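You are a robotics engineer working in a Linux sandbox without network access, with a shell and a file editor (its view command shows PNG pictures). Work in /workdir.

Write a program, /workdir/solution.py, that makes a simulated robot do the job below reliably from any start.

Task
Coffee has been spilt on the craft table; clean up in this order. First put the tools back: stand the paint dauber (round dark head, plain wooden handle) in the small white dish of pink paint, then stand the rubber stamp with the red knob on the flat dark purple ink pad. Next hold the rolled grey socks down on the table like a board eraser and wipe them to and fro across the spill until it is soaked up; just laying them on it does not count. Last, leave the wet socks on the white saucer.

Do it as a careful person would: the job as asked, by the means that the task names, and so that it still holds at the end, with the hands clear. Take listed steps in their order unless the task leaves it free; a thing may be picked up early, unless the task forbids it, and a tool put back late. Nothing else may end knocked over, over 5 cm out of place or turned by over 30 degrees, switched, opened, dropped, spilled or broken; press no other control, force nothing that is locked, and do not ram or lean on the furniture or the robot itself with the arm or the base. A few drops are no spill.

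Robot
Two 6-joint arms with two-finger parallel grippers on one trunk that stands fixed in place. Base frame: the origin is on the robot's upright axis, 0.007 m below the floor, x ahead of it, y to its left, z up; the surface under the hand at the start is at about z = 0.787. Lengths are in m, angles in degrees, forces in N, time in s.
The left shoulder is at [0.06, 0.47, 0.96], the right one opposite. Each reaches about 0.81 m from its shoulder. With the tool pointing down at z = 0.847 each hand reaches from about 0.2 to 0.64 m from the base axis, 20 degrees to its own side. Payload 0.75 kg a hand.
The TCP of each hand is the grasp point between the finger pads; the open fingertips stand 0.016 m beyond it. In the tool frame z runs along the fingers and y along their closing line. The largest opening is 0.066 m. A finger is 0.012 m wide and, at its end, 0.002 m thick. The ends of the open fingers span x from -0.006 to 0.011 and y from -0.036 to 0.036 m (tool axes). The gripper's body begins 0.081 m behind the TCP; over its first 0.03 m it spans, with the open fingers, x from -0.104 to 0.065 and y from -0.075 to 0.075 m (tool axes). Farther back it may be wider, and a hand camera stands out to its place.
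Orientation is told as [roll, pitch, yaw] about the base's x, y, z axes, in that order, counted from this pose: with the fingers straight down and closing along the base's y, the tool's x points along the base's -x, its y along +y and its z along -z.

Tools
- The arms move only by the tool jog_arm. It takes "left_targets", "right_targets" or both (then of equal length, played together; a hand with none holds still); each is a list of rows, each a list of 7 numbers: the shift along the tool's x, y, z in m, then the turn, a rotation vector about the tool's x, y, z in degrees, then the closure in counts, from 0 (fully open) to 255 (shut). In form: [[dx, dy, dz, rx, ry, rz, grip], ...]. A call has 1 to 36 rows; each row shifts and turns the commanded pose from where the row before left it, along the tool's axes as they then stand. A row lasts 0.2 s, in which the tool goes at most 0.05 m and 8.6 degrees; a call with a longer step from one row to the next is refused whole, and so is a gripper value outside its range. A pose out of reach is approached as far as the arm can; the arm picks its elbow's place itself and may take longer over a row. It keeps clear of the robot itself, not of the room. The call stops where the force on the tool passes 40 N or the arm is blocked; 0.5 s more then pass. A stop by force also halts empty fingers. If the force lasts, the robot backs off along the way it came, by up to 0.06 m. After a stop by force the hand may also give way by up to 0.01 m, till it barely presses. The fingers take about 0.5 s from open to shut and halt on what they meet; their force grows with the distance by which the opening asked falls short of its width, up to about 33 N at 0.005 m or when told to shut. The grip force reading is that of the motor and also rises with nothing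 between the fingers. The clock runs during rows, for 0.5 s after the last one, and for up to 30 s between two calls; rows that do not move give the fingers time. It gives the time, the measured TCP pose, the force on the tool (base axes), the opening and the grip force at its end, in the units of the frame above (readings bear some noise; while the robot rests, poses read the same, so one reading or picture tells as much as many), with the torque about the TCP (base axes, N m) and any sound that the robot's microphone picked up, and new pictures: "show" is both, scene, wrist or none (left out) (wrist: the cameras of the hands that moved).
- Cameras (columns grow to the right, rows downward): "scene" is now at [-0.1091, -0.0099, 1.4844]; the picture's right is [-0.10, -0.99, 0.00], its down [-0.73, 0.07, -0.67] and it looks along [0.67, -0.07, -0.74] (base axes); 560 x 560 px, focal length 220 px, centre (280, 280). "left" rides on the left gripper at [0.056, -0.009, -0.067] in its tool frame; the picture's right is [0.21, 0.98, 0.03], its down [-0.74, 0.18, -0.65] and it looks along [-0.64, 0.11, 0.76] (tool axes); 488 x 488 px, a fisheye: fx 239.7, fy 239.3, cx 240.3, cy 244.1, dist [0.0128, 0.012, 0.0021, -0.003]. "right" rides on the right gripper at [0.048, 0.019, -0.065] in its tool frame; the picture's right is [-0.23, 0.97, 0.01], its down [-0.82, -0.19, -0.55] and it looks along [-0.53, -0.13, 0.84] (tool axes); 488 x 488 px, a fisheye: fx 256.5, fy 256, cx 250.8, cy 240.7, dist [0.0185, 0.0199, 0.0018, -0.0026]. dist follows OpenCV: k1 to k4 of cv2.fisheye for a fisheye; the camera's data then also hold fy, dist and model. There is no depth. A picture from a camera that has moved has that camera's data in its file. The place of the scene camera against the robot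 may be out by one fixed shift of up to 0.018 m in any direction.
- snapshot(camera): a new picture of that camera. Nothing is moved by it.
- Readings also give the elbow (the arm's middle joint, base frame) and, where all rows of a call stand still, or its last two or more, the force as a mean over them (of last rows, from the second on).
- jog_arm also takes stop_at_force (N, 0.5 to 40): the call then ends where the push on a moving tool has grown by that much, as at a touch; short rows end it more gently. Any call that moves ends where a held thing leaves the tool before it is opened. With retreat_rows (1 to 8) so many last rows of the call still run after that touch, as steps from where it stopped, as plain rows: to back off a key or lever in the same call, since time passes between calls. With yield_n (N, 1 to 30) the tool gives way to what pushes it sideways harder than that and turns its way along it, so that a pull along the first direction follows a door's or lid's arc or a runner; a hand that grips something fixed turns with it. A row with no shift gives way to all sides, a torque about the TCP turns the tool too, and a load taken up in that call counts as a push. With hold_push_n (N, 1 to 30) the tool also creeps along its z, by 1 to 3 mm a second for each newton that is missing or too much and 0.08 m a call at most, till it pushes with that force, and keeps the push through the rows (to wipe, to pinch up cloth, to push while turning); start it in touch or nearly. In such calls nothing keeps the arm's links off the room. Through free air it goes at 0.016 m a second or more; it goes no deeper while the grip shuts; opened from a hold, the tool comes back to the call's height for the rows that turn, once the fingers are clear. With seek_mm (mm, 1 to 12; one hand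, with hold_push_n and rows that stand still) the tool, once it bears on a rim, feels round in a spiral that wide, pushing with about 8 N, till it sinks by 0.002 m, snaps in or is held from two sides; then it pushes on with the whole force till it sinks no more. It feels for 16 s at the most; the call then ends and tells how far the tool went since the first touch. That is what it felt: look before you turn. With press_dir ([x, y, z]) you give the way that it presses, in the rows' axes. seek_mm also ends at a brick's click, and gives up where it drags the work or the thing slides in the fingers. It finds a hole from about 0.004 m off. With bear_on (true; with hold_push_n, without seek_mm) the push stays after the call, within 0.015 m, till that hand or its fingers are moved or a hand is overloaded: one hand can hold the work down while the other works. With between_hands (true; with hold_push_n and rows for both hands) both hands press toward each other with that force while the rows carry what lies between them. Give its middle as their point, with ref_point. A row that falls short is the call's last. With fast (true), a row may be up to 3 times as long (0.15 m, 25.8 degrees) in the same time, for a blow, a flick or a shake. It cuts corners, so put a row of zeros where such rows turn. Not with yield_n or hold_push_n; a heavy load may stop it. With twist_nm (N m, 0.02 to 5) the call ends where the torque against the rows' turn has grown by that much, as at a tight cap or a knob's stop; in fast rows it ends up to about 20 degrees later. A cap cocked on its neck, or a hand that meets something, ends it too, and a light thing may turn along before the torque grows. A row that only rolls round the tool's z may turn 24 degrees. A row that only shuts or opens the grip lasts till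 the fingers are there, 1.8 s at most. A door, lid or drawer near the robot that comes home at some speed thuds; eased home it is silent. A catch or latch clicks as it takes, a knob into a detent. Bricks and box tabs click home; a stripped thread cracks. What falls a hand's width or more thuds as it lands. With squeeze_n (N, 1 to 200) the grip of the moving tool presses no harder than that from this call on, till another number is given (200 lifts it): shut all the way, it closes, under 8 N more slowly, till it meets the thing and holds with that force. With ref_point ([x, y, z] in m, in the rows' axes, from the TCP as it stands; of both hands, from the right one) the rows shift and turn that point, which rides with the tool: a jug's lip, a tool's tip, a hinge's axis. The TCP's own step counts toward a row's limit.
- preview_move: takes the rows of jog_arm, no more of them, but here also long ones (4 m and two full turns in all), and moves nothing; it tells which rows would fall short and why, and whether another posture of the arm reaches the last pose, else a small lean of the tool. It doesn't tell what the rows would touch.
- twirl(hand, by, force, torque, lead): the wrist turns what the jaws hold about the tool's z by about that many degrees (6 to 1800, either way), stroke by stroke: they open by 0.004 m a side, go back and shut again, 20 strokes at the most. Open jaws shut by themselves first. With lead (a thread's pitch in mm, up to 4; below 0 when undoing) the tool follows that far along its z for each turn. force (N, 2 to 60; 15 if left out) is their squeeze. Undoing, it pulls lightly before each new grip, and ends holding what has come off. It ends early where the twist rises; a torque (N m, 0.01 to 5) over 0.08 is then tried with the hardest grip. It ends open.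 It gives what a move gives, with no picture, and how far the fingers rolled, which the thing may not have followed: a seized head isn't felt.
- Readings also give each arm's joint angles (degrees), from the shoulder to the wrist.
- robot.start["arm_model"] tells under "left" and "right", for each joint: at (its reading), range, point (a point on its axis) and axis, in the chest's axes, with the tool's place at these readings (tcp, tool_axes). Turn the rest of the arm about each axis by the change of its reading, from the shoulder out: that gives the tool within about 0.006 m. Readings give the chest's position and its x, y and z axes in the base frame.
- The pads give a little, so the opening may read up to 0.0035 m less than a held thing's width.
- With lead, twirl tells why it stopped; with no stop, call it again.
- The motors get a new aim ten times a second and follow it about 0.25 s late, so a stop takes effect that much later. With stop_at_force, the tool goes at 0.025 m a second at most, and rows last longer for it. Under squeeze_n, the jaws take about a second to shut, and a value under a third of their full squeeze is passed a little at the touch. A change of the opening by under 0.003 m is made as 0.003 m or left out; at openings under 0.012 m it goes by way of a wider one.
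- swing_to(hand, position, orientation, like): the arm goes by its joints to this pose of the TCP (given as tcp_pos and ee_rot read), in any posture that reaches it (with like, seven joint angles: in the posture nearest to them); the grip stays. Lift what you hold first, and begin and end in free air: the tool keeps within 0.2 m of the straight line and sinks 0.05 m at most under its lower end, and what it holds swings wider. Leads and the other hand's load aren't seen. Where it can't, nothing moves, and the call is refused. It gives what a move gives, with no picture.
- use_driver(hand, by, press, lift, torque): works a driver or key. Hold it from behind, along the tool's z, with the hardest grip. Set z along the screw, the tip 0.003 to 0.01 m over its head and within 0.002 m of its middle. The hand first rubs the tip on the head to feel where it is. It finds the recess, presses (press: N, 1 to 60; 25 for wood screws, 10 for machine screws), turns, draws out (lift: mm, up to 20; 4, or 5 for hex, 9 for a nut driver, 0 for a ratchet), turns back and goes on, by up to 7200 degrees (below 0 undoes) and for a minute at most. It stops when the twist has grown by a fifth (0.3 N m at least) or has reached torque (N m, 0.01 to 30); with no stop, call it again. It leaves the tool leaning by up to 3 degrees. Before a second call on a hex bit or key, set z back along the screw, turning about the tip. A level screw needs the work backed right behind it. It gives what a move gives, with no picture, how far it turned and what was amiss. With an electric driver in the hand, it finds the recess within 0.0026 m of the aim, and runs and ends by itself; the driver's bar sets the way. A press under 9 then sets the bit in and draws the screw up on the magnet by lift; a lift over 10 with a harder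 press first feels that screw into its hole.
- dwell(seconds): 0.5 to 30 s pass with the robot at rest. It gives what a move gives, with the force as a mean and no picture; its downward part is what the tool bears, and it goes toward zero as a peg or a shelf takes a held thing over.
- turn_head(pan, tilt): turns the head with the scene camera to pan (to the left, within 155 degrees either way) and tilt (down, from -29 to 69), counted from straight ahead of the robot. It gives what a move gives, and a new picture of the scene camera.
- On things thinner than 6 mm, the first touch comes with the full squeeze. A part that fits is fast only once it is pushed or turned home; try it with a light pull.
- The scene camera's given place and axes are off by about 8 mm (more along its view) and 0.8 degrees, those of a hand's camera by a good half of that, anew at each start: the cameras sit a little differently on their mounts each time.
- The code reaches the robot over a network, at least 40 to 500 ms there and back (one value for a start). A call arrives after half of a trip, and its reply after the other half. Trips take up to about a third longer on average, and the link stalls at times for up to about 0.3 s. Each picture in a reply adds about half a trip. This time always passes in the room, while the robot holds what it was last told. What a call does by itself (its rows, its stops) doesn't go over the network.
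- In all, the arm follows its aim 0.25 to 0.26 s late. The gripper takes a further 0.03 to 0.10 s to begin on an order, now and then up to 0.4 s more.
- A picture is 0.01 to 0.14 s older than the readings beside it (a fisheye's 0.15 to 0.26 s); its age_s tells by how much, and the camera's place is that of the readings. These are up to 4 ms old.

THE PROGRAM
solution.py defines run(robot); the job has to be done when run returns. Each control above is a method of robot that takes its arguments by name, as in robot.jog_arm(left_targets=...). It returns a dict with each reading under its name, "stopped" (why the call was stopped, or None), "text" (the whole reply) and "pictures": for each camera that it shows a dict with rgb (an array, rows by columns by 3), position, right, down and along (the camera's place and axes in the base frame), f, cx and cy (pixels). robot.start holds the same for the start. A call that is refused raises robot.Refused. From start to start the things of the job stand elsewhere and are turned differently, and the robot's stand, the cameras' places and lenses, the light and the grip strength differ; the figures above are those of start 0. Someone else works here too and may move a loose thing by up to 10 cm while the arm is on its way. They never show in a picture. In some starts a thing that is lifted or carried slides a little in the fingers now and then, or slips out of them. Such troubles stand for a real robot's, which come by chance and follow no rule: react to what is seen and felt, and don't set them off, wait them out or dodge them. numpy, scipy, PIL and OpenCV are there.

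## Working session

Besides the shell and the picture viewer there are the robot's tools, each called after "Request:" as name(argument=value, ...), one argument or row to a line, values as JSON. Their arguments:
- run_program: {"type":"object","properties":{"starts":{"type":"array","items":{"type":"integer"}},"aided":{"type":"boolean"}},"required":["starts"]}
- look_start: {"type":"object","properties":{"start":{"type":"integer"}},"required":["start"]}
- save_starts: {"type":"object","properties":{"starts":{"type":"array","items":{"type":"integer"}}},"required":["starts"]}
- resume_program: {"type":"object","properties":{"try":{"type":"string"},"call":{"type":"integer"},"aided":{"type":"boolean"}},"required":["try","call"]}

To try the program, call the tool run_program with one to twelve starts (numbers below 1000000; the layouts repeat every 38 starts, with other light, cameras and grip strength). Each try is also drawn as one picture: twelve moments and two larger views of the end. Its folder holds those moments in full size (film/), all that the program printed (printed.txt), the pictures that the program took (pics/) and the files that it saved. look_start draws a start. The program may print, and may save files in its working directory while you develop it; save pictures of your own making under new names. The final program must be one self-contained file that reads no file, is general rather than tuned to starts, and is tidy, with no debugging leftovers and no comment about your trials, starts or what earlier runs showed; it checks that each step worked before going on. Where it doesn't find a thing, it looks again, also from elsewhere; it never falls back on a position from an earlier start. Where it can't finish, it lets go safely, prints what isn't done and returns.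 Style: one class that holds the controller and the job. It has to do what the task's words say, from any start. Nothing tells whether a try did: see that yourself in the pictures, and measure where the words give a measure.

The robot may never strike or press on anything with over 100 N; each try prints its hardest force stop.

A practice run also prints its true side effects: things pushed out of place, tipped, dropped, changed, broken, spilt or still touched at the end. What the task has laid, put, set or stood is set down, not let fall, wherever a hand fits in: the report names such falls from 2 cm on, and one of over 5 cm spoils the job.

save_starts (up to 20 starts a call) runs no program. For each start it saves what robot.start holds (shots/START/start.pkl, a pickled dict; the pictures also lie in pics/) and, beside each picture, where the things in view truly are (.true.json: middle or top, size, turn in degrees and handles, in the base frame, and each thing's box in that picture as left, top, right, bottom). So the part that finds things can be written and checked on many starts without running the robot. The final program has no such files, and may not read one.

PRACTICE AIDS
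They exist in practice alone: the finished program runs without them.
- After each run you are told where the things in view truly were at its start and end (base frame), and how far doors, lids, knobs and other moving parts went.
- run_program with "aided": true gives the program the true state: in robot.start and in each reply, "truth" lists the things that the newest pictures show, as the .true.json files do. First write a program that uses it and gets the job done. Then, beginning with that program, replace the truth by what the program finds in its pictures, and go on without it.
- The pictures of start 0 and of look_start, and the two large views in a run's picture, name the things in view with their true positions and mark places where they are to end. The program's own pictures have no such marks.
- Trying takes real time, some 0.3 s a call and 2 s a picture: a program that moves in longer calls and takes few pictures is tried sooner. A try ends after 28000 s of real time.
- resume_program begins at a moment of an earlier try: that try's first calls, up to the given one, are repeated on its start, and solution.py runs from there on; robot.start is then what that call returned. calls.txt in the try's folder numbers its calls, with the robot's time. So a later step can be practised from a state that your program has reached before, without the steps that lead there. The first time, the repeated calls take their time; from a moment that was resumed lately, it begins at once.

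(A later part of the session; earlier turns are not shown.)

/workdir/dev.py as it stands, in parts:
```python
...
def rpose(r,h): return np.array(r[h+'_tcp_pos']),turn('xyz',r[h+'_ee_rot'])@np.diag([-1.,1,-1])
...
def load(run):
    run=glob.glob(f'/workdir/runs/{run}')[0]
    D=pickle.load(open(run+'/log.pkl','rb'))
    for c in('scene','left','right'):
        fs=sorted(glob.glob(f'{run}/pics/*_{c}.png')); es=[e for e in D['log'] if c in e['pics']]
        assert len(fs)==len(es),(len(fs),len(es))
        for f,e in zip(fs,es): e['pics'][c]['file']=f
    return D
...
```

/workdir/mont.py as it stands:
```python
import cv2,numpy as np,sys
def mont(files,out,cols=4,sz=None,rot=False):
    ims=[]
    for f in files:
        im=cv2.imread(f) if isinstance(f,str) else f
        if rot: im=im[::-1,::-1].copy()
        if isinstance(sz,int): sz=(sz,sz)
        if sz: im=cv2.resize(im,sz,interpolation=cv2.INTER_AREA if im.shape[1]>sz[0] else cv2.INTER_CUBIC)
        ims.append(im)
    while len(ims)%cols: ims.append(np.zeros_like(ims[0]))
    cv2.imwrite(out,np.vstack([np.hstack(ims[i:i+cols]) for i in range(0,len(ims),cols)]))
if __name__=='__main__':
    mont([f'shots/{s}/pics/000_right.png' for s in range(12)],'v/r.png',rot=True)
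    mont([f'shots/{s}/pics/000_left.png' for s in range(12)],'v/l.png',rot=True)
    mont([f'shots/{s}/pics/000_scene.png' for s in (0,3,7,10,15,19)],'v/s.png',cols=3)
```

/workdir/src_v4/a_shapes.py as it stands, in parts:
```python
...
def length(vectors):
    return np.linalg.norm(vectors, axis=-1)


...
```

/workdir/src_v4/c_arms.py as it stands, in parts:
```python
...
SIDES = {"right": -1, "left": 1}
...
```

```bash
cd /workdir && python summ.py 020; python t37.py 020_start118 020_start156 020_start60 020_start57 020_start58; sed -n 1,75p runs/020_start59/trace.txt | cut -c1-190; cat tr.py; python tr.py 020_start59 5 16 d
```

```text
020_start57 t288.7 picks da st st so wet [0, 0] Fmax 33 lowhand {} lowscene {} gone [] off [1, 7, 8] pushed {'saucer': 8}
020_start58 t335.1 picks da st st so so wet [14, 2, 2, 2] Fmax 33 lowhand {} lowscene {} gone [] off [4, 3, 1] pushed {}
020_start59 t171.1 picks da da da da da wet [] Fmax 30 lowhand {} lowscene {} gone ['dau', 'dau'] off [196, 239, 644] pushed {}
     !! 11 jog_arm stopped in row 11 (right hand): the held thing left the tool []
     xx deliver ('it slipped out of the fingers')
     xx pick LookupError('the dauber was not found')
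     xx pick ("the hand's camera does not show the dauber where it was expected")
     xx pick ("the hand's camera does not show the dauber where it was expected")
     xx pick LookupError('the dauber was not found')
020_start60 t317.9 picks da da st st so wet [6, 0, 0] Fmax 32 lowhand {} lowscene {} gone ['sta'] off [1, 7, 5] pushed {'saucer': 3}
020_start62 t287.5 picks da st so so wet [0, 0, 0] Fmax 33 lowhand {} lowscene {} gone [] off [4, 4, 7] pushed {}
020_start118 t230.8 picks da st so wet [6, 6, 6] Fmax 31 lowhand {} lowscene {} gone [] off [5, 3, 5] pushed {}
020_start156 t209.9 picks da st so wet [0, 4] Fmax 28 lowhand {} lowscene {} gone [] off [1, 3, 0] pushed {'saucer': 3}
020_start160 t269.2 picks da st st so wet [0, 0] Fmax 31 lowhand {} lowscene {} gone [] off [2, 1, 9] pushed {}
020_start118 visible 0.7% hidden 3.2%
020_start156 visible 0.5% hidden 2.5%
020_start60 visible 0.0% hidden 0.2%
020_start57 visible 0.0% hidden 0.0%
020_start58 visible 0.0% hidden 1.1%
 #0 t0.0 > survey
  #1 r to [ 0.33 -0.47  1.05  0.    0.  ] miss [-0.5  0.5  3. ] play [-1. -1.  1.] bias [-0.  -0.7 -0.2] F14 op 0.066
  #2 l to [0.33 0.47 1.05 0.   0.  ] miss [-0.6 -0.1  3.5] play [ 1. -1.  1.] bias [-0.  -0.7 -0.2] F13 op 0.066
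  #3 scene dau:moved0.91 sta:moved0.92 soc:moved0.97 dis:moved0.97 pad:moved0.98 sau:moved0.99
       <dauber [ 0.629 -0.09   0.781] m0.91 v1.00 lean 0 yaw 13 err [23. 10. -2.] truetilt 0>
       <stamp [ 0.521 -0.079  0.78 ] m0.92 v1.00 lean 0 yaw -5 err [18. 10. -3.] truetilt 0>
       <socks [ 0.46  -0.441  0.78 ] m0.97 v1.00 lean 0 yaw -63 err [18.  5. -3.] truetilt 0>
       <dish [0.584 0.076 0.78 ] m0.97 v1.00 lean 0 yaw 3 err [18. 12. -3.] truetilt 0>
       <pad [0.499 0.163 0.78 ] m0.98 v1.00 lean 0 yaw 82 err [15. 13. -3.] truetilt 1>
       <saucer [0.348 0.202 0.78 ] m0.99 v1.00 lean 0 yaw 2 err [14. 13. -3.] truetilt 0>
  wet 1038 of 1036
 #3 t7.8 > pick dauber
  #4 r to [ 0.534 -0.154  0.94  33.724  8.   ] miss [-0.8 -1.1  2. ] play [ 1.  -0.6  1. ] bias [-0.07 -0.62  0.13] F20 op 0.066
  #4 scene dau:there0.96 sta:there0.95 soc:there0.96 dis:there0.95 pad:there0.97 sau:there0.99
  #4 sight = <dauber [ 0.606 -0.103  0.777] m0.97 v1.00 lean 1 yaw 13 err [ 0. -3. -6.] truetilt 0>
  #4 plan_pick = (right [ 0.609 -0.099  0.833 48.668 35.   ])
  #5 r to [ 0.585 -0.127  0.913 48.668 35.   ] miss [-2.3 -0.1 -2.3] play [-1.  1.  1.] bias [-0.04 -0.35 -0.09] F7 op 0.066
  #5 scene dau:hidden sta:there0.93 soc:there0.97 dis:there0.96 pad:there0.98 sau:there0.99
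  #5 sight = <dauber [ 0.606 -0.101  0.781] m0.96 v1.00 lean 3 yaw 10 err [-0. -1. -2.] truetilt 0>
  #6 r to [ 0.6   -0.111  0.877 48.668 35.   ] miss [ 2.  -0.7 -0.4] play [ 1.  1. -1.] bias [-0.12 -0.15 -0.76] F21 op 0.066
  #6 sight_again = <dauber [ 0.606 -0.103  0.783] m0.96 v1.00 lean 3 yaw 11 err [ 0. -3. -0.] truetilt 0>
  #7 r to [ 0.612 -0.098  0.839 48.668 35.   ] miss [ 1.1  0.1 -0.3] play [ 1.  1. -1.] bias [ 0.   -0.39 -0.38] F23 op 0.066
  #7 sight_again = <dauber [ 0.607 -0.104  0.784] m0.95 v1.00 lean 4 yaw 12 err [ 1. -4.  1.] truetilt 0>
  #7 t28.9 > set_grip right 255
  #9 r to [ 0.614 -0.098  0.876 48.668 35.   ] miss [-1.7 -0.  -8.4] play [ 1. -1. -1.] bias [ 0.04 -0.57 -0.06] F9 op 0.0119
  #9 held <dauber [ 0.606 -0.104  0.814] m0.00 v0.00 lean 3 yaw 16 err [ 2. -4.  1.] truetilt 1> tilt 37 [ 0.037 -0.     0.04 ]
 #9 t33.3 > deliver
  #10 r to [ 0.612 -0.098  0.874 48.668 35.   ] miss [3.3 1.8 0.3] play [ 1. -1. -1.] bias [-0.03 -0.7  -0.97] F9 op 0.0119
   !! 11 jog_arm stopped in row 11 (right hand): the held thing left the tool; the commanded pose is now the measured one []
   #11 t38.4 > let_go
    #11 t38.4 > set_grip right 0
   xx follow RuntimeError('it slipped out of the fingers')
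  xx deliver RuntimeError('it slipped out of the fingers')
 #12 t40.5 > survey
  #13 r to [ 0.33 -0.47  1.05  0.    0.  ] miss [-5.4 -1.   4.6] play [-1. -1.  1.] bias [-0.01 -1.38  0.37] F12 op 0.0658
  #14 scene dau:gone sta:there0.95 soc:there0.97 dis:there0.98 pad:there0.97 sau:there0.99
  wet 1034 of 1030
  #14 t46.0 > search_with_hands dauber
   #15 l to [  0.48    0.084   0.94  -42.564   8.   ] miss [ 6.7 -0.  -4.2] play [-1.  1. -1.] bias [ 0.01 -0.6   0.18] F28 op 0.066
   #16 l to [  0.459   0.063   0.94  -45.616   8.   ] miss [ 0.9  0.8 -0.3] play [-1. -1.  1.] bias [-0.31 -1.67  1.  ] F30 op 0.066
   #17 l to [  0.504   0.161   0.94  -34.824   8.   ] miss [-2.  -1.2  1.2] play [ 1. -1.  1.] bias [-0.4  -1.69  1.  ] F25 op 0.066
   #18 l to [0.33 0.47 1.05 0.   0.  ] miss [-2.1 -1.8 -0.6] play [ 1. -1.  1.] bias [-0.23 -1.52  0.86] F13 op 0.066
   #19 r to [ 0.504 -0.161  0.94  34.824  8.   ] miss [2.1 0.4 6.1] play [ 1.  1. -1.] bias [ 0.14 -0.64  0.33] F22 op 0.0658
   #20 r to [ 0.33 -0.47  1.05  0.    0.  ] miss [-4.4 -0.2 -0.1] play [-1. -1.  1.] bias [ 0.2  -0.85  1.  ] F14 op 0.0658
   #21 l to [  0.32    0.017   0.94  -60.124   8.   ] miss [5.3 1.4 1.2] play [-1.  1. -1.] bias [ 0.04 -1.24  0.53] F19 op 0.066
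   #22 l to [  0.317   0.165   0.94  -49.844   8.   ] miss [-2.3  1.8  1.8] play [ 1. -1.  1.] bias [-0.39 -1.43  1.  ] F15 op 0.066
   #23 l to [0.33 0.47 1.05 0.   0.  ] miss [-2.2 -0.8 -2. ] play [ 1. -1. -1.] bias [-0.32 -0.99  0.68] F9 op 0.066
   #24 r to [ 0.317 -0.165  0.94  49.844  8.   ] miss [-1.1 -1.5  1.6] play [ 1.  1. -1.] bias [ 0.24 -0.26  0.47] F11 op 0.0658
   #25 r to [ 0.33 -0.47  1.05  0.    0.  ] miss [-0.5 -0.3 -0.7] play [-1. -1. -1.] bias [0.25 0.04 0.29] F10 op 0.0658
 #25 t103.5 > pick dauber
   xx plan_pick LookupError('the dauber was not found')
  xx pick LookupError('the dauber was not found')
 #25 t103.5 > survey
  #26 scene dau:moved0.96 sta:there0.93 soc:there0.96 dis:there0.98 pad:there0.97 sau:there0.99
       <dauber [ 0.777 -0.611  0.779] m0.96 v1.00 lean 0 yaw -6 err [  24. -616.    3.] truetilt 91>
  wet 1036 of 1032
 #26 t103.5 > pick dauber
  #26 plan_pick = (right [  0.757  -0.626   0.838 -41.155  55.   ])
  #27 r to [  0.718  -0.591   0.918 -41.155  55.   ] miss [-0.1  4.7 -9.6] play [-1.  1.  1.] bias [0.29 0.11 0.14] F5 op 0.0658
  #27 scene dau:hidden sta:there0.90 soc:there0.97 dis:there0.97 pad:there0.97 sau:there0.99
   xx sight RuntimeError("the hand's camera does not show the dauber where it was expected")
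  xx pick RuntimeError("the hand's camera does not show the dauber where it was expected")
 #27 t110.0 > survey
  #28 r to [ 0.33 -0.47  1.05  0.    0.  ] miss [ 0.5 -1.5  3.5] play [ 0.8 -1.   1. ] bias [-0.06 -0.4  -0.27] F13 op 0.0658
  #29 scene dau:moved0.96 sta:there0.95 soc:there0.96 dis:there0.97 pad:there0.97 sau:there0.99
       <dauber [ 0.776 -0.612  0.779] m0.96 v1.00 lean 0 yaw 7 err [  23. -617.    3.] truetilt 91>
  wet 1036 of 1031
 #29 t116.3 > pick dauber
  #29 plan_pick = (right [  0.756  -0.626   0.838 -41.196  55.   ])
  #30 r to [  0.717  -0.592   0.918 -41.196  55.   ] miss [-1.   3.  -3.8] play [-1.  1.  1.] bias [ 0.17 -0.44  0.24] F6 op 0.0658
  #30 scene dau:hidden sta:there0.95 soc:there0.96 dis:there0.97 pad:there0.98 sau:there0.99
   xx sight RuntimeError("the hand's camera does not show the dauber where it was expected")
  xx pick RuntimeError("the hand's camera does not show the dauber where it was expected")
 #30 t122.4 > survey
  #31 r to [ 0.33 -0.47  1.05  0.    0.  ] miss [ 0.3 -1.6  3.7] play [ 1. -1.  1.] bias [-0.06 -0.49 -0.21] F13 op 0.0658
import sys,re,pickle,glob
# tr.py run from to [name]: compact trace with the true pose of a thing
run=glob.glob('/workdir/runs/'+sys.argv[1])[0]; a,b=int(sys.argv[2]),int(sys.argv[3]); D=pickle.load(open(run+'/log.pkl','rb'))
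TN={'d':'paint dauber','s':'rubber stamp','k':'rolled socks'}; n=TN.get(sys.argv[4]) if len(sys.argv)>4 else None; brief=len(sys.argv)>5
i=0; last=None
for l in open(run+'/trace.txt'):
    m=re.search(r'(?:#|!! )(\d+)',l); i=int(m[1]) if m else i
    if not a<=i<=b or re.match(r' {3,}xx',l) or 'set_grip' in l or '1.05' in l or l.strip().startswith('wet') and n!=TN['k']: continue
    l=re.sub(r'play \[.*?\] bias \[.*?\] |RuntimeError|\(the readings.*| truetilt \d+','',l.strip()); l=re.sub(r'(\d\d+|[1-9])\.\d{3}',r'\1',l); l=re.sub(r' +',' ',l).replace('[ ','[').replace('0.','.').replace(':there',':')
    ch=''
    if n and n in D['log'][i]['truth']:
        t=D['log'][i]['truth'][n]; cur=f" T{t['centre']} {t['tilt']}".replace('0.','.').replace(',','')
        if cur!=last: ch=last=cur
    if brief and ' miss ' in l and not ch: continue
    print(l[:150]+ch)
#5 r to [.585 -.127 .913 48 35. ] miss [-2.3 -.1 -2.3] F7 op .066 T[.606 -.1 .825] 0
#5 scene dau:hidden sta:.93 soc:.97 dis:.96 pad:.98 sau:.99
#5 sight = <dauber [.606 -.101 .781] m.96 v1.00 lean 3 yaw 10 err [-. -1. -2.]>
#6 r to [.6 -.111 .877 48 35. ] miss [2. -.7 -.4] F21 op .066
#6 sight_again = <dauber [.606 -.103 .783] m.96 v1.00 lean 3 yaw 11 err [. -3. -.]>
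#7 r to [.612 -.098 .839 48 35. ] miss [1.1 .1 -.3] F23 op .066
#7 sight_again = <dauber [.607 -.104 .784] m.95 v1.00 lean 4 yaw 12 err [1. -4. 1.]>
#9 r to [.614 -.098 .876 48 35. ] miss [-1.7 -. -8.4] F9 op .0119 T[.604 -.1 .855] 1
#9 held <dauber [.606 -.104 .814] m.00 v.00 lean 3 yaw 16 err [2. -4. 1.]> tilt 37 [.037 -. .04 ]
#9 t33.3 > deliver
#10 r to [.612 -.098 .874 48 35. ] miss [3.3 1.8 .3] F9 op .0119 T[.607 -.098 .862] 1
!! 11 jog_arm stopped in row 11 (right hand): the held thing left the tool; the commanded pose is now the measured one [] T[.734 .003 .802] 93
#11 t38.4 > let_go
xx deliver ('it slipped out of the fingers')
#12 t4.5 > survey T[.753 .005 .803] 91
#14 scene dau:gone sta:.95 soc:.97 dis:.98 pad:.97 sau:.99
#14 t46.0 > search_with_hands dauber
#15 l to [.48 .084 .94 -42 8. ] miss [6.7 -. -4.2] F28 op .066
#16 l to [.459 .063 .94 -45 8. ] miss [.9 .8 -.3] F30 op .066
```

```bash
cd /workdir && python - <<'E'
from dev import *
D=load('020_start59')
for i in range(7,14):
    r=D['log'][i]['r']; print(i,r['time'],r['right_tcp_pos'],r['right_ee_rot'],r['right_opening'],r['right_finger_force'],r['right_ft_force'],D['log'][i]['truth']['paint dauber'])
print(D['log'][11]['r']['text'])
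E
ls runs/020_start59/film; grep -l "left the tool\|slid in" runs/*/trace.txt; grep -h "left the tool\|xx pick.*slid in" runs/*/trace.txt | cut -c1-120
```

```text
7 28.9 [0.6132, -0.0983, 0.8383] [0.4, -34.8, 48.3] 0.066 0.0 [-19.1, -12.5, 3.0] {'name': 'paint dauber', 'centre': [0.606, -0.1, 0.825], 'size': [0.04, 0.04, 0.085], 'yaw': 14.0, 'tilt': 0, 'foot_top_z': [0.783, 0.868]}
8 31.0 [0.6135, -0.0981, 0.8381] [0.4, -34.9, 48.3] 0.0119 28.5 [-20.4, -12.1, 3.6] {'name': 'paint dauber', 'centre': [0.605, -0.1, 0.826], 'size': [0.04, 0.04, 0.085], 'yaw': 15.0, 'tilt': 1, 'foot_top_z': [0.783, 0.869]}
9 33.3 [0.6118, -0.0981, 0.8677] [0.5, -34.6, 48.4] 0.0119 29.2 [0.1, 0.5, -8.7] {'name': 'paint dauber', 'centre': [0.604, -0.1, 0.855], 'size': [0.04, 0.04, 0.085], 'yaw': 15.0, 'tilt': 1, 'foot_top_z': [0.813, 0.898]}
10 35.1 [0.6151, -0.0963, 0.8739] [0.1, -35.4, 48.5] 0.0119 28.9 [1.6, 0.7, -9.0] {'name': 'paint dauber', 'centre': [0.607, -0.098, 0.862], 'size': [0.04, 0.04, 0.085], 'yaw': 15.0, 'tilt': 1, 'foot_top_z': [0.819, 0.905]}
11 38.4 [0.5312, 0.0142, 0.8864] [0.3, -35.6, 59.7] 0.0 22.9 [-12.1, -11.7, -3.4] {'name': 'paint dauber', 'centre': [0.734, 0.003, 0.802], 'size': [0.04, 0.04, 0.085], 'yaw': -172.0, 'tilt': 93, 'foot_top_z': [0.777, 0.827]}
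12 40.5 [0.5319, 0.0142, 0.8884] [0.0, -35.6, 60.0] 0.0658 0.0 [-13.7, -11.0, -2.8] {'name': 'paint dauber', 'centre': [0.753, 0.005, 0.803], 'size': [0.04, 0.04, 0.085], 'yaw': -172.0, 'tilt': 91, 'foot_top_z': [0.776, 0.83]}
13 46.0 [0.3246, -0.471, 1.0546] [1.5, -2.0, 0.3] 0.0658 0.1 [11.7, 0.2, 1.6] {'name': 'paint dauber', 'centre': [0.753, 0.005, 0.803], 'size': [0.04, 0.04, 0.085], 'yaw': -172.0, 'tilt': 91, 'foot_top_z': [0.776, 0.83]}
time: 38.4
left_tcp_pos: [0.3292, 0.4701, 1.0536]
left_ee_rot: [-1.0, -1.2, 0.4]
left_ft_force: [1.5, -0.9, 1.0]
left_wrist_torque: [0.11, 0.35, 0.04]
left_opening: 0.066
left_finger_force: 0.0
left_joint angles: [-0.8, -17.8, 0.0, 109.8, 1.0, 86.8, -0.4]
left_elbow: [0.0249, 0.4699, 1.2641]
right_tcp_pos: [0.5312, 0.0142, 0.8864]
right_ee_rot: [0.3, -35.6, 59.7]
right_ft_force: [-12.1, -11.7, -3.4]
right_wrist_torque: [0.34, -0.28, -0.12]
right_opening: 0.0
right_finger_force: 22.9
right_joint angles: [42.8, 50.4, 0.0, 50.4, 14.0, 45.8, -23.8]
right_elbow: [0.2569, -0.2868, 1.105]
right joints allow a turn about the tool's z of: [200.0, -150.0]
chest position: [0.0, -0.0002, 0.96]
chest axes: [[1.0, 0.0, 0.0], [0.0, 1.0, 0.0], [0.0, 0.0, 1.0]]
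head pan, tilt: [-6.4, 49.6]
stopped in row 11 (right hand): the held thing left the tool; the commanded pose is now the measured one
00_0s.png
01_8s.png
02_29s.png
03_38s.png
04_51s.png
05_67s.png
06_94s.png
07_104s.png
08_117s.png
09_129s.png
10_160s.png
11_171s.png
runs/005_start19/trace.txt
runs/007_start5/trace.txt
runs/011_start53/trace.txt
runs/017_start0/trace.txt
runs/018_start118/trace.txt
runs/020_start59/trace.txt
    !! 10 jog_arm stopped in row 3 (right hand): the held thing left the tool; the commanded pose is now the measured on
    !! 28 jog_arm stopped in row 8 (right hand): the held thing left the tool; the commanded pose is now the measured on
    !! 57 jog_arm stopped in row 4 (right hand): the held thing left the tool; the commanded pose is now the measured on
   !! 30 jog_arm stopped in row 9 (left hand): the held thing left the tool; the commanded pose is now the measured one 
    !! 29 jog_arm stopped in row 9 (right hand): the held thing left the tool; the commanded pose is now the measured on
   !! 10 jog_arm stopped in row 15 (right hand): the held thing left the tool; the commanded pose is now the measured on
   !! 11 jog_arm stopped in row 11 (right hand): the held thing left the tool; the commanded pose is now the measured on
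```

View /workdir/runs/020_start59/film.png

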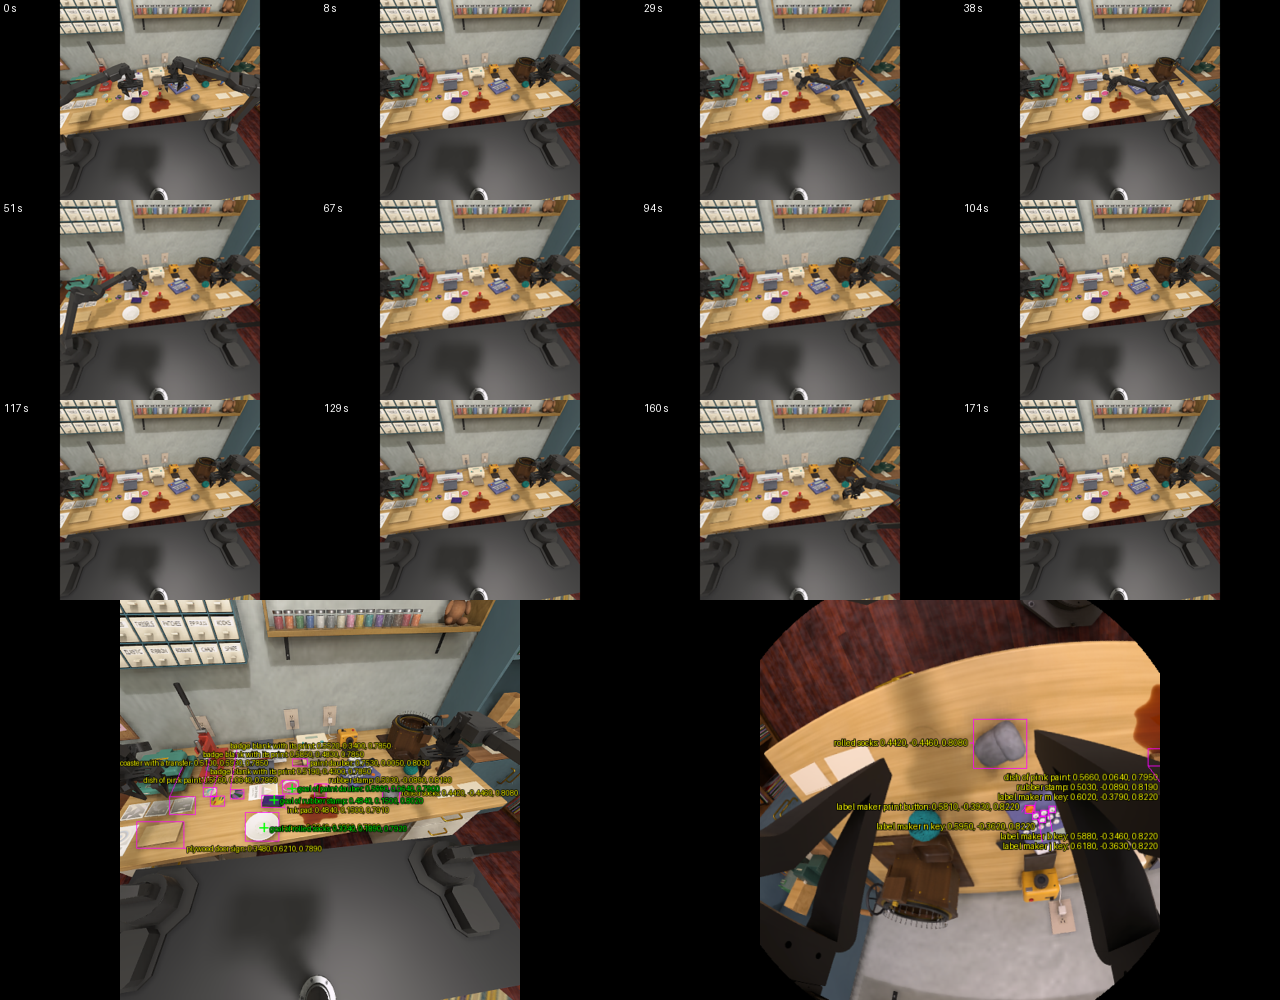

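```bash
cd /workdir && python - <<'E'
from dev import *
for run in ['005_start19','007_start5','011_start53','017_start0','018_start118','020_start59']:
    D=pickle.load(open(f'runs/{run}/log.pkl','rb')); L=D['log']
    for i,e in enumerate(L):
        if 'left the tool' in str(e['r'].get('stopped')):
            h='left' if 'left hand' in e['r']['stopped'] else 'right'
            p=np.array(L[i-1]['r'][h+'_tcp_pos'])
            n=min(['paint dauber','rubber stamp','rolled socks'],key=lambda n:length(L[i-1]['truth'][n]['centre']-p))
            print(run,n,e['r']['stopped'][:20])
            for k in range(i-3,i+2):
                r=L[k]['r']; t=L[k]['truth'][n]
                if h+'_tcp_pos' not in r: continue
                tcp,R=rpose(r,h)
                print('  ',k,r['time'],r[h+'_tcp_pos'],r[h+'_ee_rot'],r[h+'_opening'],r[h+'_finger_force'],t['centre'],t['tilt'],'inhand',((t['centre']-tcp)@R*1000).round(), [l for l in r['text'].split('\n') if 'sound' in l or 'thud' in l])
E
```

```text
005_start19 paint dauber stopped in row 3 (ri
   7 21.2 [0.5572, -0.0899, 0.8372] [0.3, -24.7, 38.3] 0.0132 31.9 [0.549, -0.089, 0.824] 1 inhand [11.  6. 10.] []
   8 23.0 [0.558, -0.0887, 0.8826] [0.4, -24.8, 38.4] 0.0132 32.0 [0.551, -0.088, 0.869] 1 inhand [10.  5. 10.] []
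   9 26.8 [0.317, -0.1397, 0.8957] [0.2, -25.7, 37.4] 0.0132 32.1 [0.308, -0.137, 0.883] 2 inhand [10.  8.  9.] []
   10 28.9 [0.3151, -0.1415, 0.8826] [-0.3, -23.8, 37.8] 0.0 25.3 [0.438, -0.148, 0.018] 101 inhand [264. -76. 829.] ['heard: thud']
   11 30.4 [0.3153, -0.1415, 0.8827] [-0.3, -23.9, 37.7] 0.066 0.0 [0.468, -0.165, 0.017] 102 inhand [ 253. -108.  835.] []
007_start5 paint dauber stopped in row 8 (ri
   25 76.8 [0.5763, -0.2237, 0.7966] [-0.3, -40.1, 85.0] 0.0655 0.0 [0.571, -0.202, 0.792] 102 inhand [-13.   7.  17.] []
   26 79.2 [0.5719, -0.2193, 0.7959] [0.6, -40.0, 84.4] 0.0144 32.8 [0.57, -0.199, 0.792] 101 inhand [-13.   4.  16.] []
   27 80.9 [0.5637, -0.2156, 0.8098] [2.2, -39.4, 83.8] 0.0144 32.6 [0.562, -0.196, 0.806] 101 inhand [-13.   3.  15.] []
   28 83.7 [0.5663, -0.3026, 0.841] [-0.2, -13.4, 62.8] 0.0 25.6 [0.579, -0.257, 0.792] 102 inhand [-34.  10.  58.] []
   29 85.3 [0.5663, -0.3026, 0.841] [-0.2, -13.4, 62.8] 0.0659 0.0 [0.579, -0.257, 0.792] 102 inhand [-34.  10.  58.] []
007_start5 paint dauber stopped in row 4 (ri
   54 152.6 [0.5188, -0.2931, 0.8265] [0.5, 35.2, 126.5] 0.0659 0.1 [0.549, -0.333, 0.795] 90 inhand [23. -1. 55.] []
   55 155.2 [0.5304, -0.3071, 0.7899] [0.2, 35.3, 125.6] 0.0659 0.0 [0.549, -0.333, 0.795] 90 inhand [29. -0. 14.] []
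   56 157.3 [0.5313, -0.3075, 0.7899] [0.0, 35.3, 125.5] 0.013 33.5 [0.552, -0.331, 0.796] 90 inhand [29. -3. 13.] []
   57 159.8 [0.5313, -0.3079, 0.8192] [0.1, 35.2, 125.5] 0.0 25.6 [0.549, -0.395, 0.792] 102 inhand [51. 36. 69.] []
   58 161.4 [0.5312, -0.3081, 0.8192] [0.2, 35.2, 125.5] 0.0659 0.0 [0.549, -0.395, 0.792] 102 inhand [51. 36. 69.] []
011_start53 paint dauber stopped in row 9 (le
   27 75.5 [0.4828, 0.0437, 0.8303] [0.4, -39.9, -15.9] 0.0659 0.0 [0.476, 0.045, 0.814] 0 inhand [16. -1.  8.] []
   28 77.2 [0.4838, 0.0438, 0.8297] [0.2, -40.0, -15.8] 0.0122 27.0 [0.477, 0.046, 0.814] 1 inhand [16.  0.  7.] []
   29 78.6 [0.4843, 0.0427, 0.8485] [-0.1, -40.0, -15.6] 0.0122 26.9 [0.477, 0.044, 0.833] 1 inhand [16. -1.  7.] []
   30 81.2 [0.5585, 0.0143, 0.8788] [-0.2, -41.2, -41.7] 0.0 19.6 [0.515, 0.045, 0.814] 0 inhand [82. -6. 14.] []
   31 82.8 [0.5585, 0.0143, 0.8788] [-0.2, -41.2, -41.7] 0.0655 0.0 [0.515, 0.045, 0.814] 0 inhand [82. -6. 14.] []
017_start0 paint dauber stopped in row 9 (ri
   26 85.2 [0.4485, -0.0027, 0.8083] [-0.1, -40.0, 90.7] 0.0357 0.1 [0.44, 0.012, 0.807] 90 inhand [-11.   8.  10.] []
   27 86.6 [0.449, -0.0017, 0.8079] [-0.1, -40.2, 90.6] 0.0129 32.5 [0.444, 0.013, 0.807] 90 inhand [-11.   5.  10.] []
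   28 88.2 [0.4487, -0.0026, 0.8292] [0.3, -39.4, 90.3] 0.011 32.8 [0.444, 0.014, 0.827] 56 inhand [-11.   5.  12.] []
   29 91.2 [0.4799, -0.0956, 0.8734] [0.2, -18.4, 75.6] 0.0 26.0 [0.47, -0.016, 0.829] 0 inhand [-57.  29.  66.] []
   30 92.9 [0.4799, -0.0956, 0.8734] [0.2, -18.4, 75.6] 0.0661 0.1 [0.47, -0.016, 0.829] 0 inhand [-57.  29.  66.] []
018_start118 paint dauber stopped in row 15 (r
   7 24.8 [0.4491, -0.2069, 0.8299] [0.0, -24.6, 32.4] 0.066 0.1 [0.44, -0.21, 0.816] 0 inhand [14.  2.  9.] []
   8 26.6 [0.4501, -0.2069, 0.8297] [-0.2, -24.9, 32.5] 0.0115 22.0 [0.44, -0.211, 0.817] 1 inhand [15.  2.  7.] []
   9 27.9 [0.4515, -0.2066, 0.8504] [-0.2, -25.2, 32.5] 0.0112 22.0 [0.443, -0.209, 0.819] 6 inhand [21.  3. 25.] []
   10 31.9 [0.4846, -0.0254, 0.8714] [-0.4, -27.3, 45.0] 0.0 15.7 [0.419, -0.111, 0.794] 88 inhand [131. -14.  20.] []
   11 34.3 [0.4843, -0.0255, 0.8712] [-0.3, -27.2, 44.9] 0.066 0.0 [0.419, -0.111, 0.793] 90 inhand [131. -14.  21.] []
020_start59 paint dauber stopped in row 11 (r
   8 31.0 [0.6135, -0.0981, 0.8381] [0.4, -34.9, 48.3] 0.0119 28.5 [0.605, -0.1, 0.826] 1 inhand [13.  5.  6.] []
   9 33.3 [0.6118, -0.0981, 0.8677] [0.5, -34.6, 48.4] 0.0119 29.2 [0.604, -0.1, 0.855] 1 inhand [13.  5.  7.] []
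   10 35.1 [0.6151, -0.0963, 0.8739] [0.1, -35.4, 48.5] 0.0119 28.9 [0.607, -0.098, 0.862] 1 inhand [12.  5.  6.] []
   11 38.4 [0.5312, 0.0142, 0.8864] [0.3, -35.6, 59.7] 0.0 22.9 [0.734, 0.003, 0.802] 93 inhand [ -26. -181.  122.] []
   12 40.5 [0.5319, 0.0142, 0.8884] [0.0, -35.6, 60.0] 0.0658 0.0 [0.753, 0.005, 0.803] 91 inhand [ -34. -196.  129.] []
```

```bash
cd /workdir && cat jumps.py; for r in 008 009 010 011 012 013 014 015 016 018 019 020; do python jumps.py $r 2>&1 | cut -c1-200; done | head -60
```

```text
from dev import *
import os
for run in sorted(glob.glob(f'runs/{sys.argv[1]}*')):
    if not os.path.exists(run+'/log.pkl'): continue
    L=pickle.load(open(run+'/log.pkl','rb')); L=L['log'] if isinstance(L,dict) else L; out=[]
    for n,N in TN.items():
        for i in range(1,len(L)):
            a,b=L[i-1]['truth'].get(N),L[i]['truth'].get(N)
            if a and b and length(np.subtract(a['centre'],b['centre']))>.012:
                r=[e['r'] for e in L[:i+1] if 'right_tcp_pos' in e['r']][-1]
                if not any(length(np.subtract(r[h+'_tcp_pos'],b['centre']))<.06 and .005<r[h+'_opening']<.06 for h in SIDES): out.append((n,i,a['centre'],b['centre']))
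    print(run[5:],out[:3])
008_start0 []
008_start14 []
008_start16 []
008_start17 [('dauber', 45, [0.446, 0.377, 0.881], [0.524, 0.283, 0.807])]
008_start19 []
008_start5 []
008_start51 [('socks', 111, [0.386, 0.016, 0.808], [0.374, 0.025, 0.813]), ('socks', 120, [0.376, 0.024, 0.811], [0.371, 0.042, 0.822]), ('socks', 121, [0.371, 0.042, 0.822], [0.367, -0.005, 0.814])]
008_start7 []
011_start16 []
011_start17 [('stamp', 49, [0.477, 0.097, 0.84], [0.474, 0.09, 0.822])]
011_start46 [('saucer', 36, [0.328, 0.158, 0.791], [0.354, 0.202, 0.791])]
011_start47 []
011_start49 []
011_start53 [('dauber', 30, [0.477, 0.044, 0.833], [0.515, 0.045, 0.814])]
011_start56 [('saucer', 36, [0.322, 0.173, 0.784], [0.31, 0.267, 0.784])]
011_start88 [('socks', 43, [0.458, -0.459, 0.803], [0.428, -0.447, 0.805]), ('socks', 47, [0.428, -0.447, 0.806], [0.446, -0.446, 0.801]), ('socks', 48, [0.446, -0.446, 0.801], [0.427, -0.443, 0.803])
012_start42 []
012_start48 [('dauber', 62, [0.505, -0.222, 0.837], [0.5, -0.211, 0.837]), ('dauber', 63, [0.5, -0.211, 0.837], [0.503, -0.191, 0.837]), ('dish', 62, [0.498, -0.223, 0.801], [0.498, -0.208, 0.801])]
012_start49 []
012_start53 [('stamp', 61, [0.387, 0.079, 0.822], [0.375, 0.093, 0.822]), ('pad', 61, [0.384, 0.074, 0.779], [0.372, 0.089, 0.779])]
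012_start56 []
012_start85 [('dauber', 104, [0.521, 0.042, 0.818], [0.528, 0.055, 0.817])]
012_start88 []
012_start95 []
013_start54 []
013_start76 []
013_start77 []
013_start80 []
013_start83 []
013_start85 []
013_start86 []
013_start9 []
014_start0 [('dauber', 12, [0.39, 0.032, 0.857], [0.347, 0.007, 0.807])]
014_start3 [('dauber', 12, [0.577, -0.15, 0.853], [0.569, -0.184, 0.801])]
014_start44 [('dauber', 12, [0.623, -0.256, 0.836], [0.636, -0.175, 0.795])]
014_start5 [('dauber', 8, [0.526, -0.336, 0.818], [0.512, -0.343, 0.822]), ('dauber', 9, [0.512, -0.343, 0.822], [0.525, -0.34, 0.818]), ('dauber', 19, [0.595, -0.159, 0.838], [0.577, -0.188, 0.792])]
015_start0 [('dauber', 12, [0.39, 0.032, 0.855], [0.359, 0.019, 0.807]), ('stamp', 72, [0.362, 0.08, 0.836], [0.383, 0.031, 0.808])]
015_start3 [('dauber', 12, [0.584, -0.146, 0.854], [0.559, -0.194, 0.801]), ('stamp', 11, [0.488, -0.193, 0.817], [0.471, -0.181, 0.817]), ('stamp', 71, [0.587, -0.16, 0.84], [0.609, -0.184, 0.802])]
015_start46 [('dauber', 12, [0.598, -0.2, 0.855], [0.51, -0.237, 0.802]), ('stamp', 72, [0.544, -0.113, 0.832], [0.551, -0.091, 0.797])]
015_start5 [('dauber', 12, [0.601, -0.154, 0.84], [0.596, -0.177, 0.795])]
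016_start20 []
016_start21 []
016_start22 []
016_start23 []
016_start24 []
016_start25 []
018_start115 []
018_start116 []
018_start118 [('dauber', 10, [0.443, -0.209, 0.819], [0.419, -0.111, 0.794])]
018_start121 []
018_start122 [('dauber', 94, [0.467, 0.032, 0.83], [0.464, 0.08, 0.828]), ('stamp', 94, [0.467, 0.149, 0.833], [0.476, 0.17, 0.833]), ('dish', 94, [0.468, 0.028, 0.794], [0.461, 0.084, 0.794])]
018_start125 []
018_start126 []
018_start127 []
018_start128 []
018_start130 []
018_start131 []
018_start134 []
019_start115 []
019_start118 []
```

```bash
cd /workdir && cat > t39.py <<'E'
from dev import *
import os
rows=[]
for run in sorted(glob.glob('runs/0[0-2]*')):
    if not os.path.exists(run+'/log.pkl') or int(run[5:8])<int(sys.argv[1]): continue
    L=pickle.load(open(run+'/log.pkl','rb')); L=L['log'] if isinstance(L,dict) else L
    L=[e for e in L if 'right_tcp_pos' in e['r']]
    for h in SIDES:
        for i in range(1,len(L)):
            a,b=L[i-1]['r'],L[i]['r']
            if a[h+'_opening']>.06 and .006<b[h+'_opening']<.018:
                t=L[i]['truth']['paint dauber']
                if t['tilt']>20: continue
                tcp,R=rpose(b,h)
                if length(t['centre']-tcp)>.05: continue
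                k=i
                while k<len(L)-1 and .005<L[k]['r'][h+'_opening']<.02: k+=1
                ops=[L[j]['r'][h+'_opening'] for j in range(i,k)]
                t2=L[k-1]['truth']['paint dauber']
                rows.append((run[5:],h[0],round(-b[h+'_ee_rot'][1]),ops[0]*1000,min(ops)*1000,b[h+'_finger_force'],((t['centre']-tcp)@R*1000).round(),'LOST' if L[k]['r'][h+'_opening']<.005 else ''))
for r in sorted(rows,key=lambda r:r[3]): print('%s %s tilt %d op %.1f min %.1f F %.0f'%r[:6],*r[6:])
E
python t39.py 8
```

```text
011_start46 r tilt 30 op 9.9 min 9.9 F 33 [18.  3.  5.] 
008_start7 l tilt 40 op 10.2 min 10.1 F 32 [23. -1.  6.] 
020_start60 r tilt 45 op 10.2 min 9.8 F 32 [22. -9.  4.] 
015_start0 l tilt 40 op 10.3 min 10.3 F 33 [ 14. -19.   6.] 
017_start0 l tilt 35 op 10.3 min 10.3 F 34 [ 15. -18.   4.] 
008_start17 l tilt 45 op 10.4 min 10.4 F 33 [17. 11. -3.] 
015_start3 r tilt 25 op 10.6 min 10.4 F 33 [17. -6.  9.] 
016_start22 r tilt 45 op 10.6 min 10.6 F 28 [15. -5. -4.] 
016_start25 r tilt 35 op 10.6 min 10.6 F 33 [17.  2.  2.] 
015_start3 r tilt 25 op 10.7 min 10.6 F 33 [21. -5. 10.] 
008_start14 r tilt 20 op 10.8 min 10.6 F 33 [19. -5.  9.] 
012_start53 r tilt 40 op 10.8 min 10.8 F 27 [22.  7. 11.] 
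013_start77 l tilt 40 op 10.8 min 10.7 F 33 [17.  1.  2.] 
014_start5 r tilt 25 op 10.8 min 10.8 F 33 [17.  0. 10.] 
015_start5 r tilt 25 op 10.8 min 10.4 F 33 [19.  0. 11.] 
019_start53 r tilt 40 op 10.8 min 9.3 F 27 [23.  8. 13.] 
020_start62 r tilt 30 op 10.8 min 10.8 F 32 [18.  7.  7.] 
011_start47 r tilt 40 op 10.9 min 10.9 F 20 [15.  9. -2.] 
011_start56 r tilt 30 op 10.9 min 10.9 F 33 [18. -0.  6.] 
011_start88 r tilt 25 op 10.9 min 10.7 F 24 [17.  2.  6.] 
012_start88 r tilt 25 op 10.9 min 10.9 F 24 [16.  1.  5.] 
020_start58 l tilt 40 op 10.9 min 10.6 F 33 [21.  0.  8.] 
008_start0 r tilt 45 op 11.0 min 11.0 F 33 [18.  5.  6.] 
008_start19 l tilt 40 op 11.0 min 11.0 F 32 [15. -1.  3.] 
011_start53 r tilt 40 op 11.0 min 10.8 F 27 [21.  7. 12.] 
013_start76 r tilt 45 op 11.0 min 11.0 F 32 [18.  5.  7.] 
013_start9 r tilt 40 op 11.0 min 11.0 F 31 [13.  9. -2.] 
014_start0 r tilt 45 op 11.0 min 11.0 F 33 [18.  6.  7.] 
014_start3 r tilt 25 op 11.0 min 11.0 F 33 [19. -5. 10.] 
015_start0 r tilt 45 op 11.0 min 11.0 F 33 [18.  5.  7.] 
016_start21 r tilt 30 op 11.0 min 11.0 F 33 [16.  5.  9.] 
017_start0 r tilt 45 op 11.0 min 11.0 F 33 [20.  6.  7.] 
018_start121 l tilt 45 op 11.0 min 10.8 F 33 [20. -4.  8.] 
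019_start115 l tilt 40 op 11.0 min 11.0 F 30 [17.  3.  3.] 
020_start156 r tilt 25 op 11.0 min 11.0 F 32 [17.  2.  8.] 
020_start160 r tilt 30 op 11.0 min 10.8 F 31 [19.  4. 11.] 
018_start126 r tilt 24 op 11.1 min 11.1 F 29 [15.  2.  7.] 
018_start131 l tilt 35 op 11.1 min 11.1 F 33 [18. 10.  3.] 
019_start126 r tilt 25 op 11.1 min 10.7 F 29 [17.  2.  9.] 
008_start19 r tilt 45 op 11.2 min 11.2 F 32 [18. 12. -3.] 
011_start16 l tilt 40 op 11.2 min 10.8 F 33 [18.  4.  4.] 
011_start17 l tilt 45 op 11.2 min 11.2 F 33 [15. 11. -2.] 
016_start21 l tilt 30 op 11.2 min 11.0 F 33 [14. -0.  8.] 
016_start24 r tilt 30 op 11.2 min 11.0 F 33 [15.  6.  5.] 
018_start115 l tilt 40 op 11.2 min 11.0 F 30 [17.  2.  3.] 
018_start116 r tilt 25 op 11.2 min 10.9 F 33 [17.  5. 14.] 
018_start122 r tilt 30 op 11.2 min 11.1 F 33 [18.  4. 12.] 
020_start60 l tilt 40 op 11.2 min 11.0 F 32 [17.  1.  5.] 
011_start49 l tilt 40 op 11.3 min 11.0 F 33 [16. -1.  4.] 
012_start49 l tilt 40 op 11.3 min 11.3 F 33 [14. -1.  3.] 
012_start85 r tilt 40 op 11.3 min 11.3 F 33 [17. 10. -1.] 
018_start127 r tilt 30 op 11.3 min 11.3 F 26 [18. -6.  5.] 
012_start95 r tilt 45 op 11.4 min 11.4 F 20 [17. 11. -5.] 
014_start44 r tilt 35 op 11.4 min 11.4 F 33 [12.  4.  3.] 
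019_start122 r tilt 30 op 11.4 min 11.2 F 33 [17.  4. 11.] 
019_start53 l tilt 40 op 11.4 min 11.2 F 27 [19.  1.  6.] 
012_start42 r tilt 25 op 11.5 min 10.8 F 33 [15.  2.  8.] 
013_start85 r tilt 40 op 11.5 min 11.5 F 33 [13. 10. -0.] 
018_start118 r tilt 25 op 11.5 min 11.2 F 22 [15.  2.  7.] LOST
018_start130 l tilt 40 op 11.5 min 11.3 F 21 [21.  3.  9.] 
018_start134 l tilt 40 op 11.5 min 11.5 F 33 [19.  0.  8.] 
019_start118 r tilt 25 op 11.5 min 8.8 F 22 [16.  2.  7.] 
020_start118 r tilt 25 op 11.5 min 11.2 F 22 [16.  2.  8.] 
013_start54 l tilt 40 op 11.6 min 11.6 F 23 [17.  4.  6.] 
013_start83 l tilt 39 op 11.6 min 11.4 F 33 [15. -1.  5.] 
015_start46 r tilt 30 op 11.6 min 11.6 F 33 [15.  3.  9.] 
015_start46 r tilt 31 op 11.6 min 11.2 F 33 [11.  7.  4.] 
017_start46 r tilt 30 op 11.6 min 11.6 F 33 [16.  4. 10.] 
018_start125 l tilt 40 op 11.6 min 11.6 F 33 [14. -2.  3.] 
018_start131 r tilt 40 op 11.6 min 11.6 F 33 [17. -3.  8.] 
019_start51 r tilt 30 op 11.6 min 11.6 F 27 [17. -4.  5.] 
008_start16 l tilt 40 op 11.7 min 11.3 F 33 [17.  5.  5.] 
012_start56 r tilt 30 op 11.7 min 11.3 F 34 [16.  0.  7.] 
016_start20 l tilt 40 op 11.7 min 11.7 F 22 [19.  0.  8.] 
017_start44 r tilt 35 op 11.7 min 11.2 F 33 [13.  3.  3.] 
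017_start44 r tilt 35 op 11.7 min 11.4 F 33 [24.  5.  1.] 
020_start57 r tilt 45 op 11.7 min 10.8 F 27 [16. 12. -4.] 
011_start53 l tilt 40 op 11.8 min 11.8 F 27 [18. -0.  8.] 
020_start59 r tilt 35 op 11.9 min 11.9 F 28 [13.  5.  6.] LOST
011_start53 l tilt 40 op 12.2 min 12.2 F 27 [16.  0.  7.] LOST
017_start46 r tilt 30 op 12.2 min 12.2 F 33 [15.  4.  9.] 
008_start51 r tilt 30 op 12.5 min 10.6 F 27 [15. -3.  5.] 
008_start17 r tilt 20 op 13.9 min 13.9 F 33 [12. -1.  9.] 
008_start7 r tilt 25 op 13.9 min 13.9 F 32 [10.  0.  9.] 
011_start17 r tilt 20 op 13.9 min 13.9 F 33 [12.  0.  9.] 
012_start48 r tilt 15 op 14.0 min 14.0 F 33 [ 9. -7. 14.] 
013_start80 r tilt 25 op 14.0 min 14.0 F 30 [11.  2.  7.] 
017_start5 r tilt 20 op 14.0 min 14.0 F 33 [ 5.  1. 12.] 
018_start128 r tilt 20 op 14.0 min 14.0 F 33 [11. -5. 12.] 
011_start47 l tilt 30 op 14.1 min 13.8 F 20 [16.  7. 12.] 
013_start86 r tilt 15 op 14.2 min 14.2 F 26 [11. -8. 11.] 
016_start23 r tilt 20 op 14.2 min 14.2 F 31 [5. 7. 8.] 
008_start5 r tilt 20 op 14.4 min 14.4 F 33 [ 8. -0. 12.] 
011_start47 l tilt 29 op 14.4 min 14.4 F 20 [11.  8.  4.] 
014_start5 r tilt 20 op 14.4 min 14.0 F 33 [10.  0. 11.] 
017_start5 r tilt 20 op 14.4 min 14.0 F 33 [ 5.  0. 13.] 
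```

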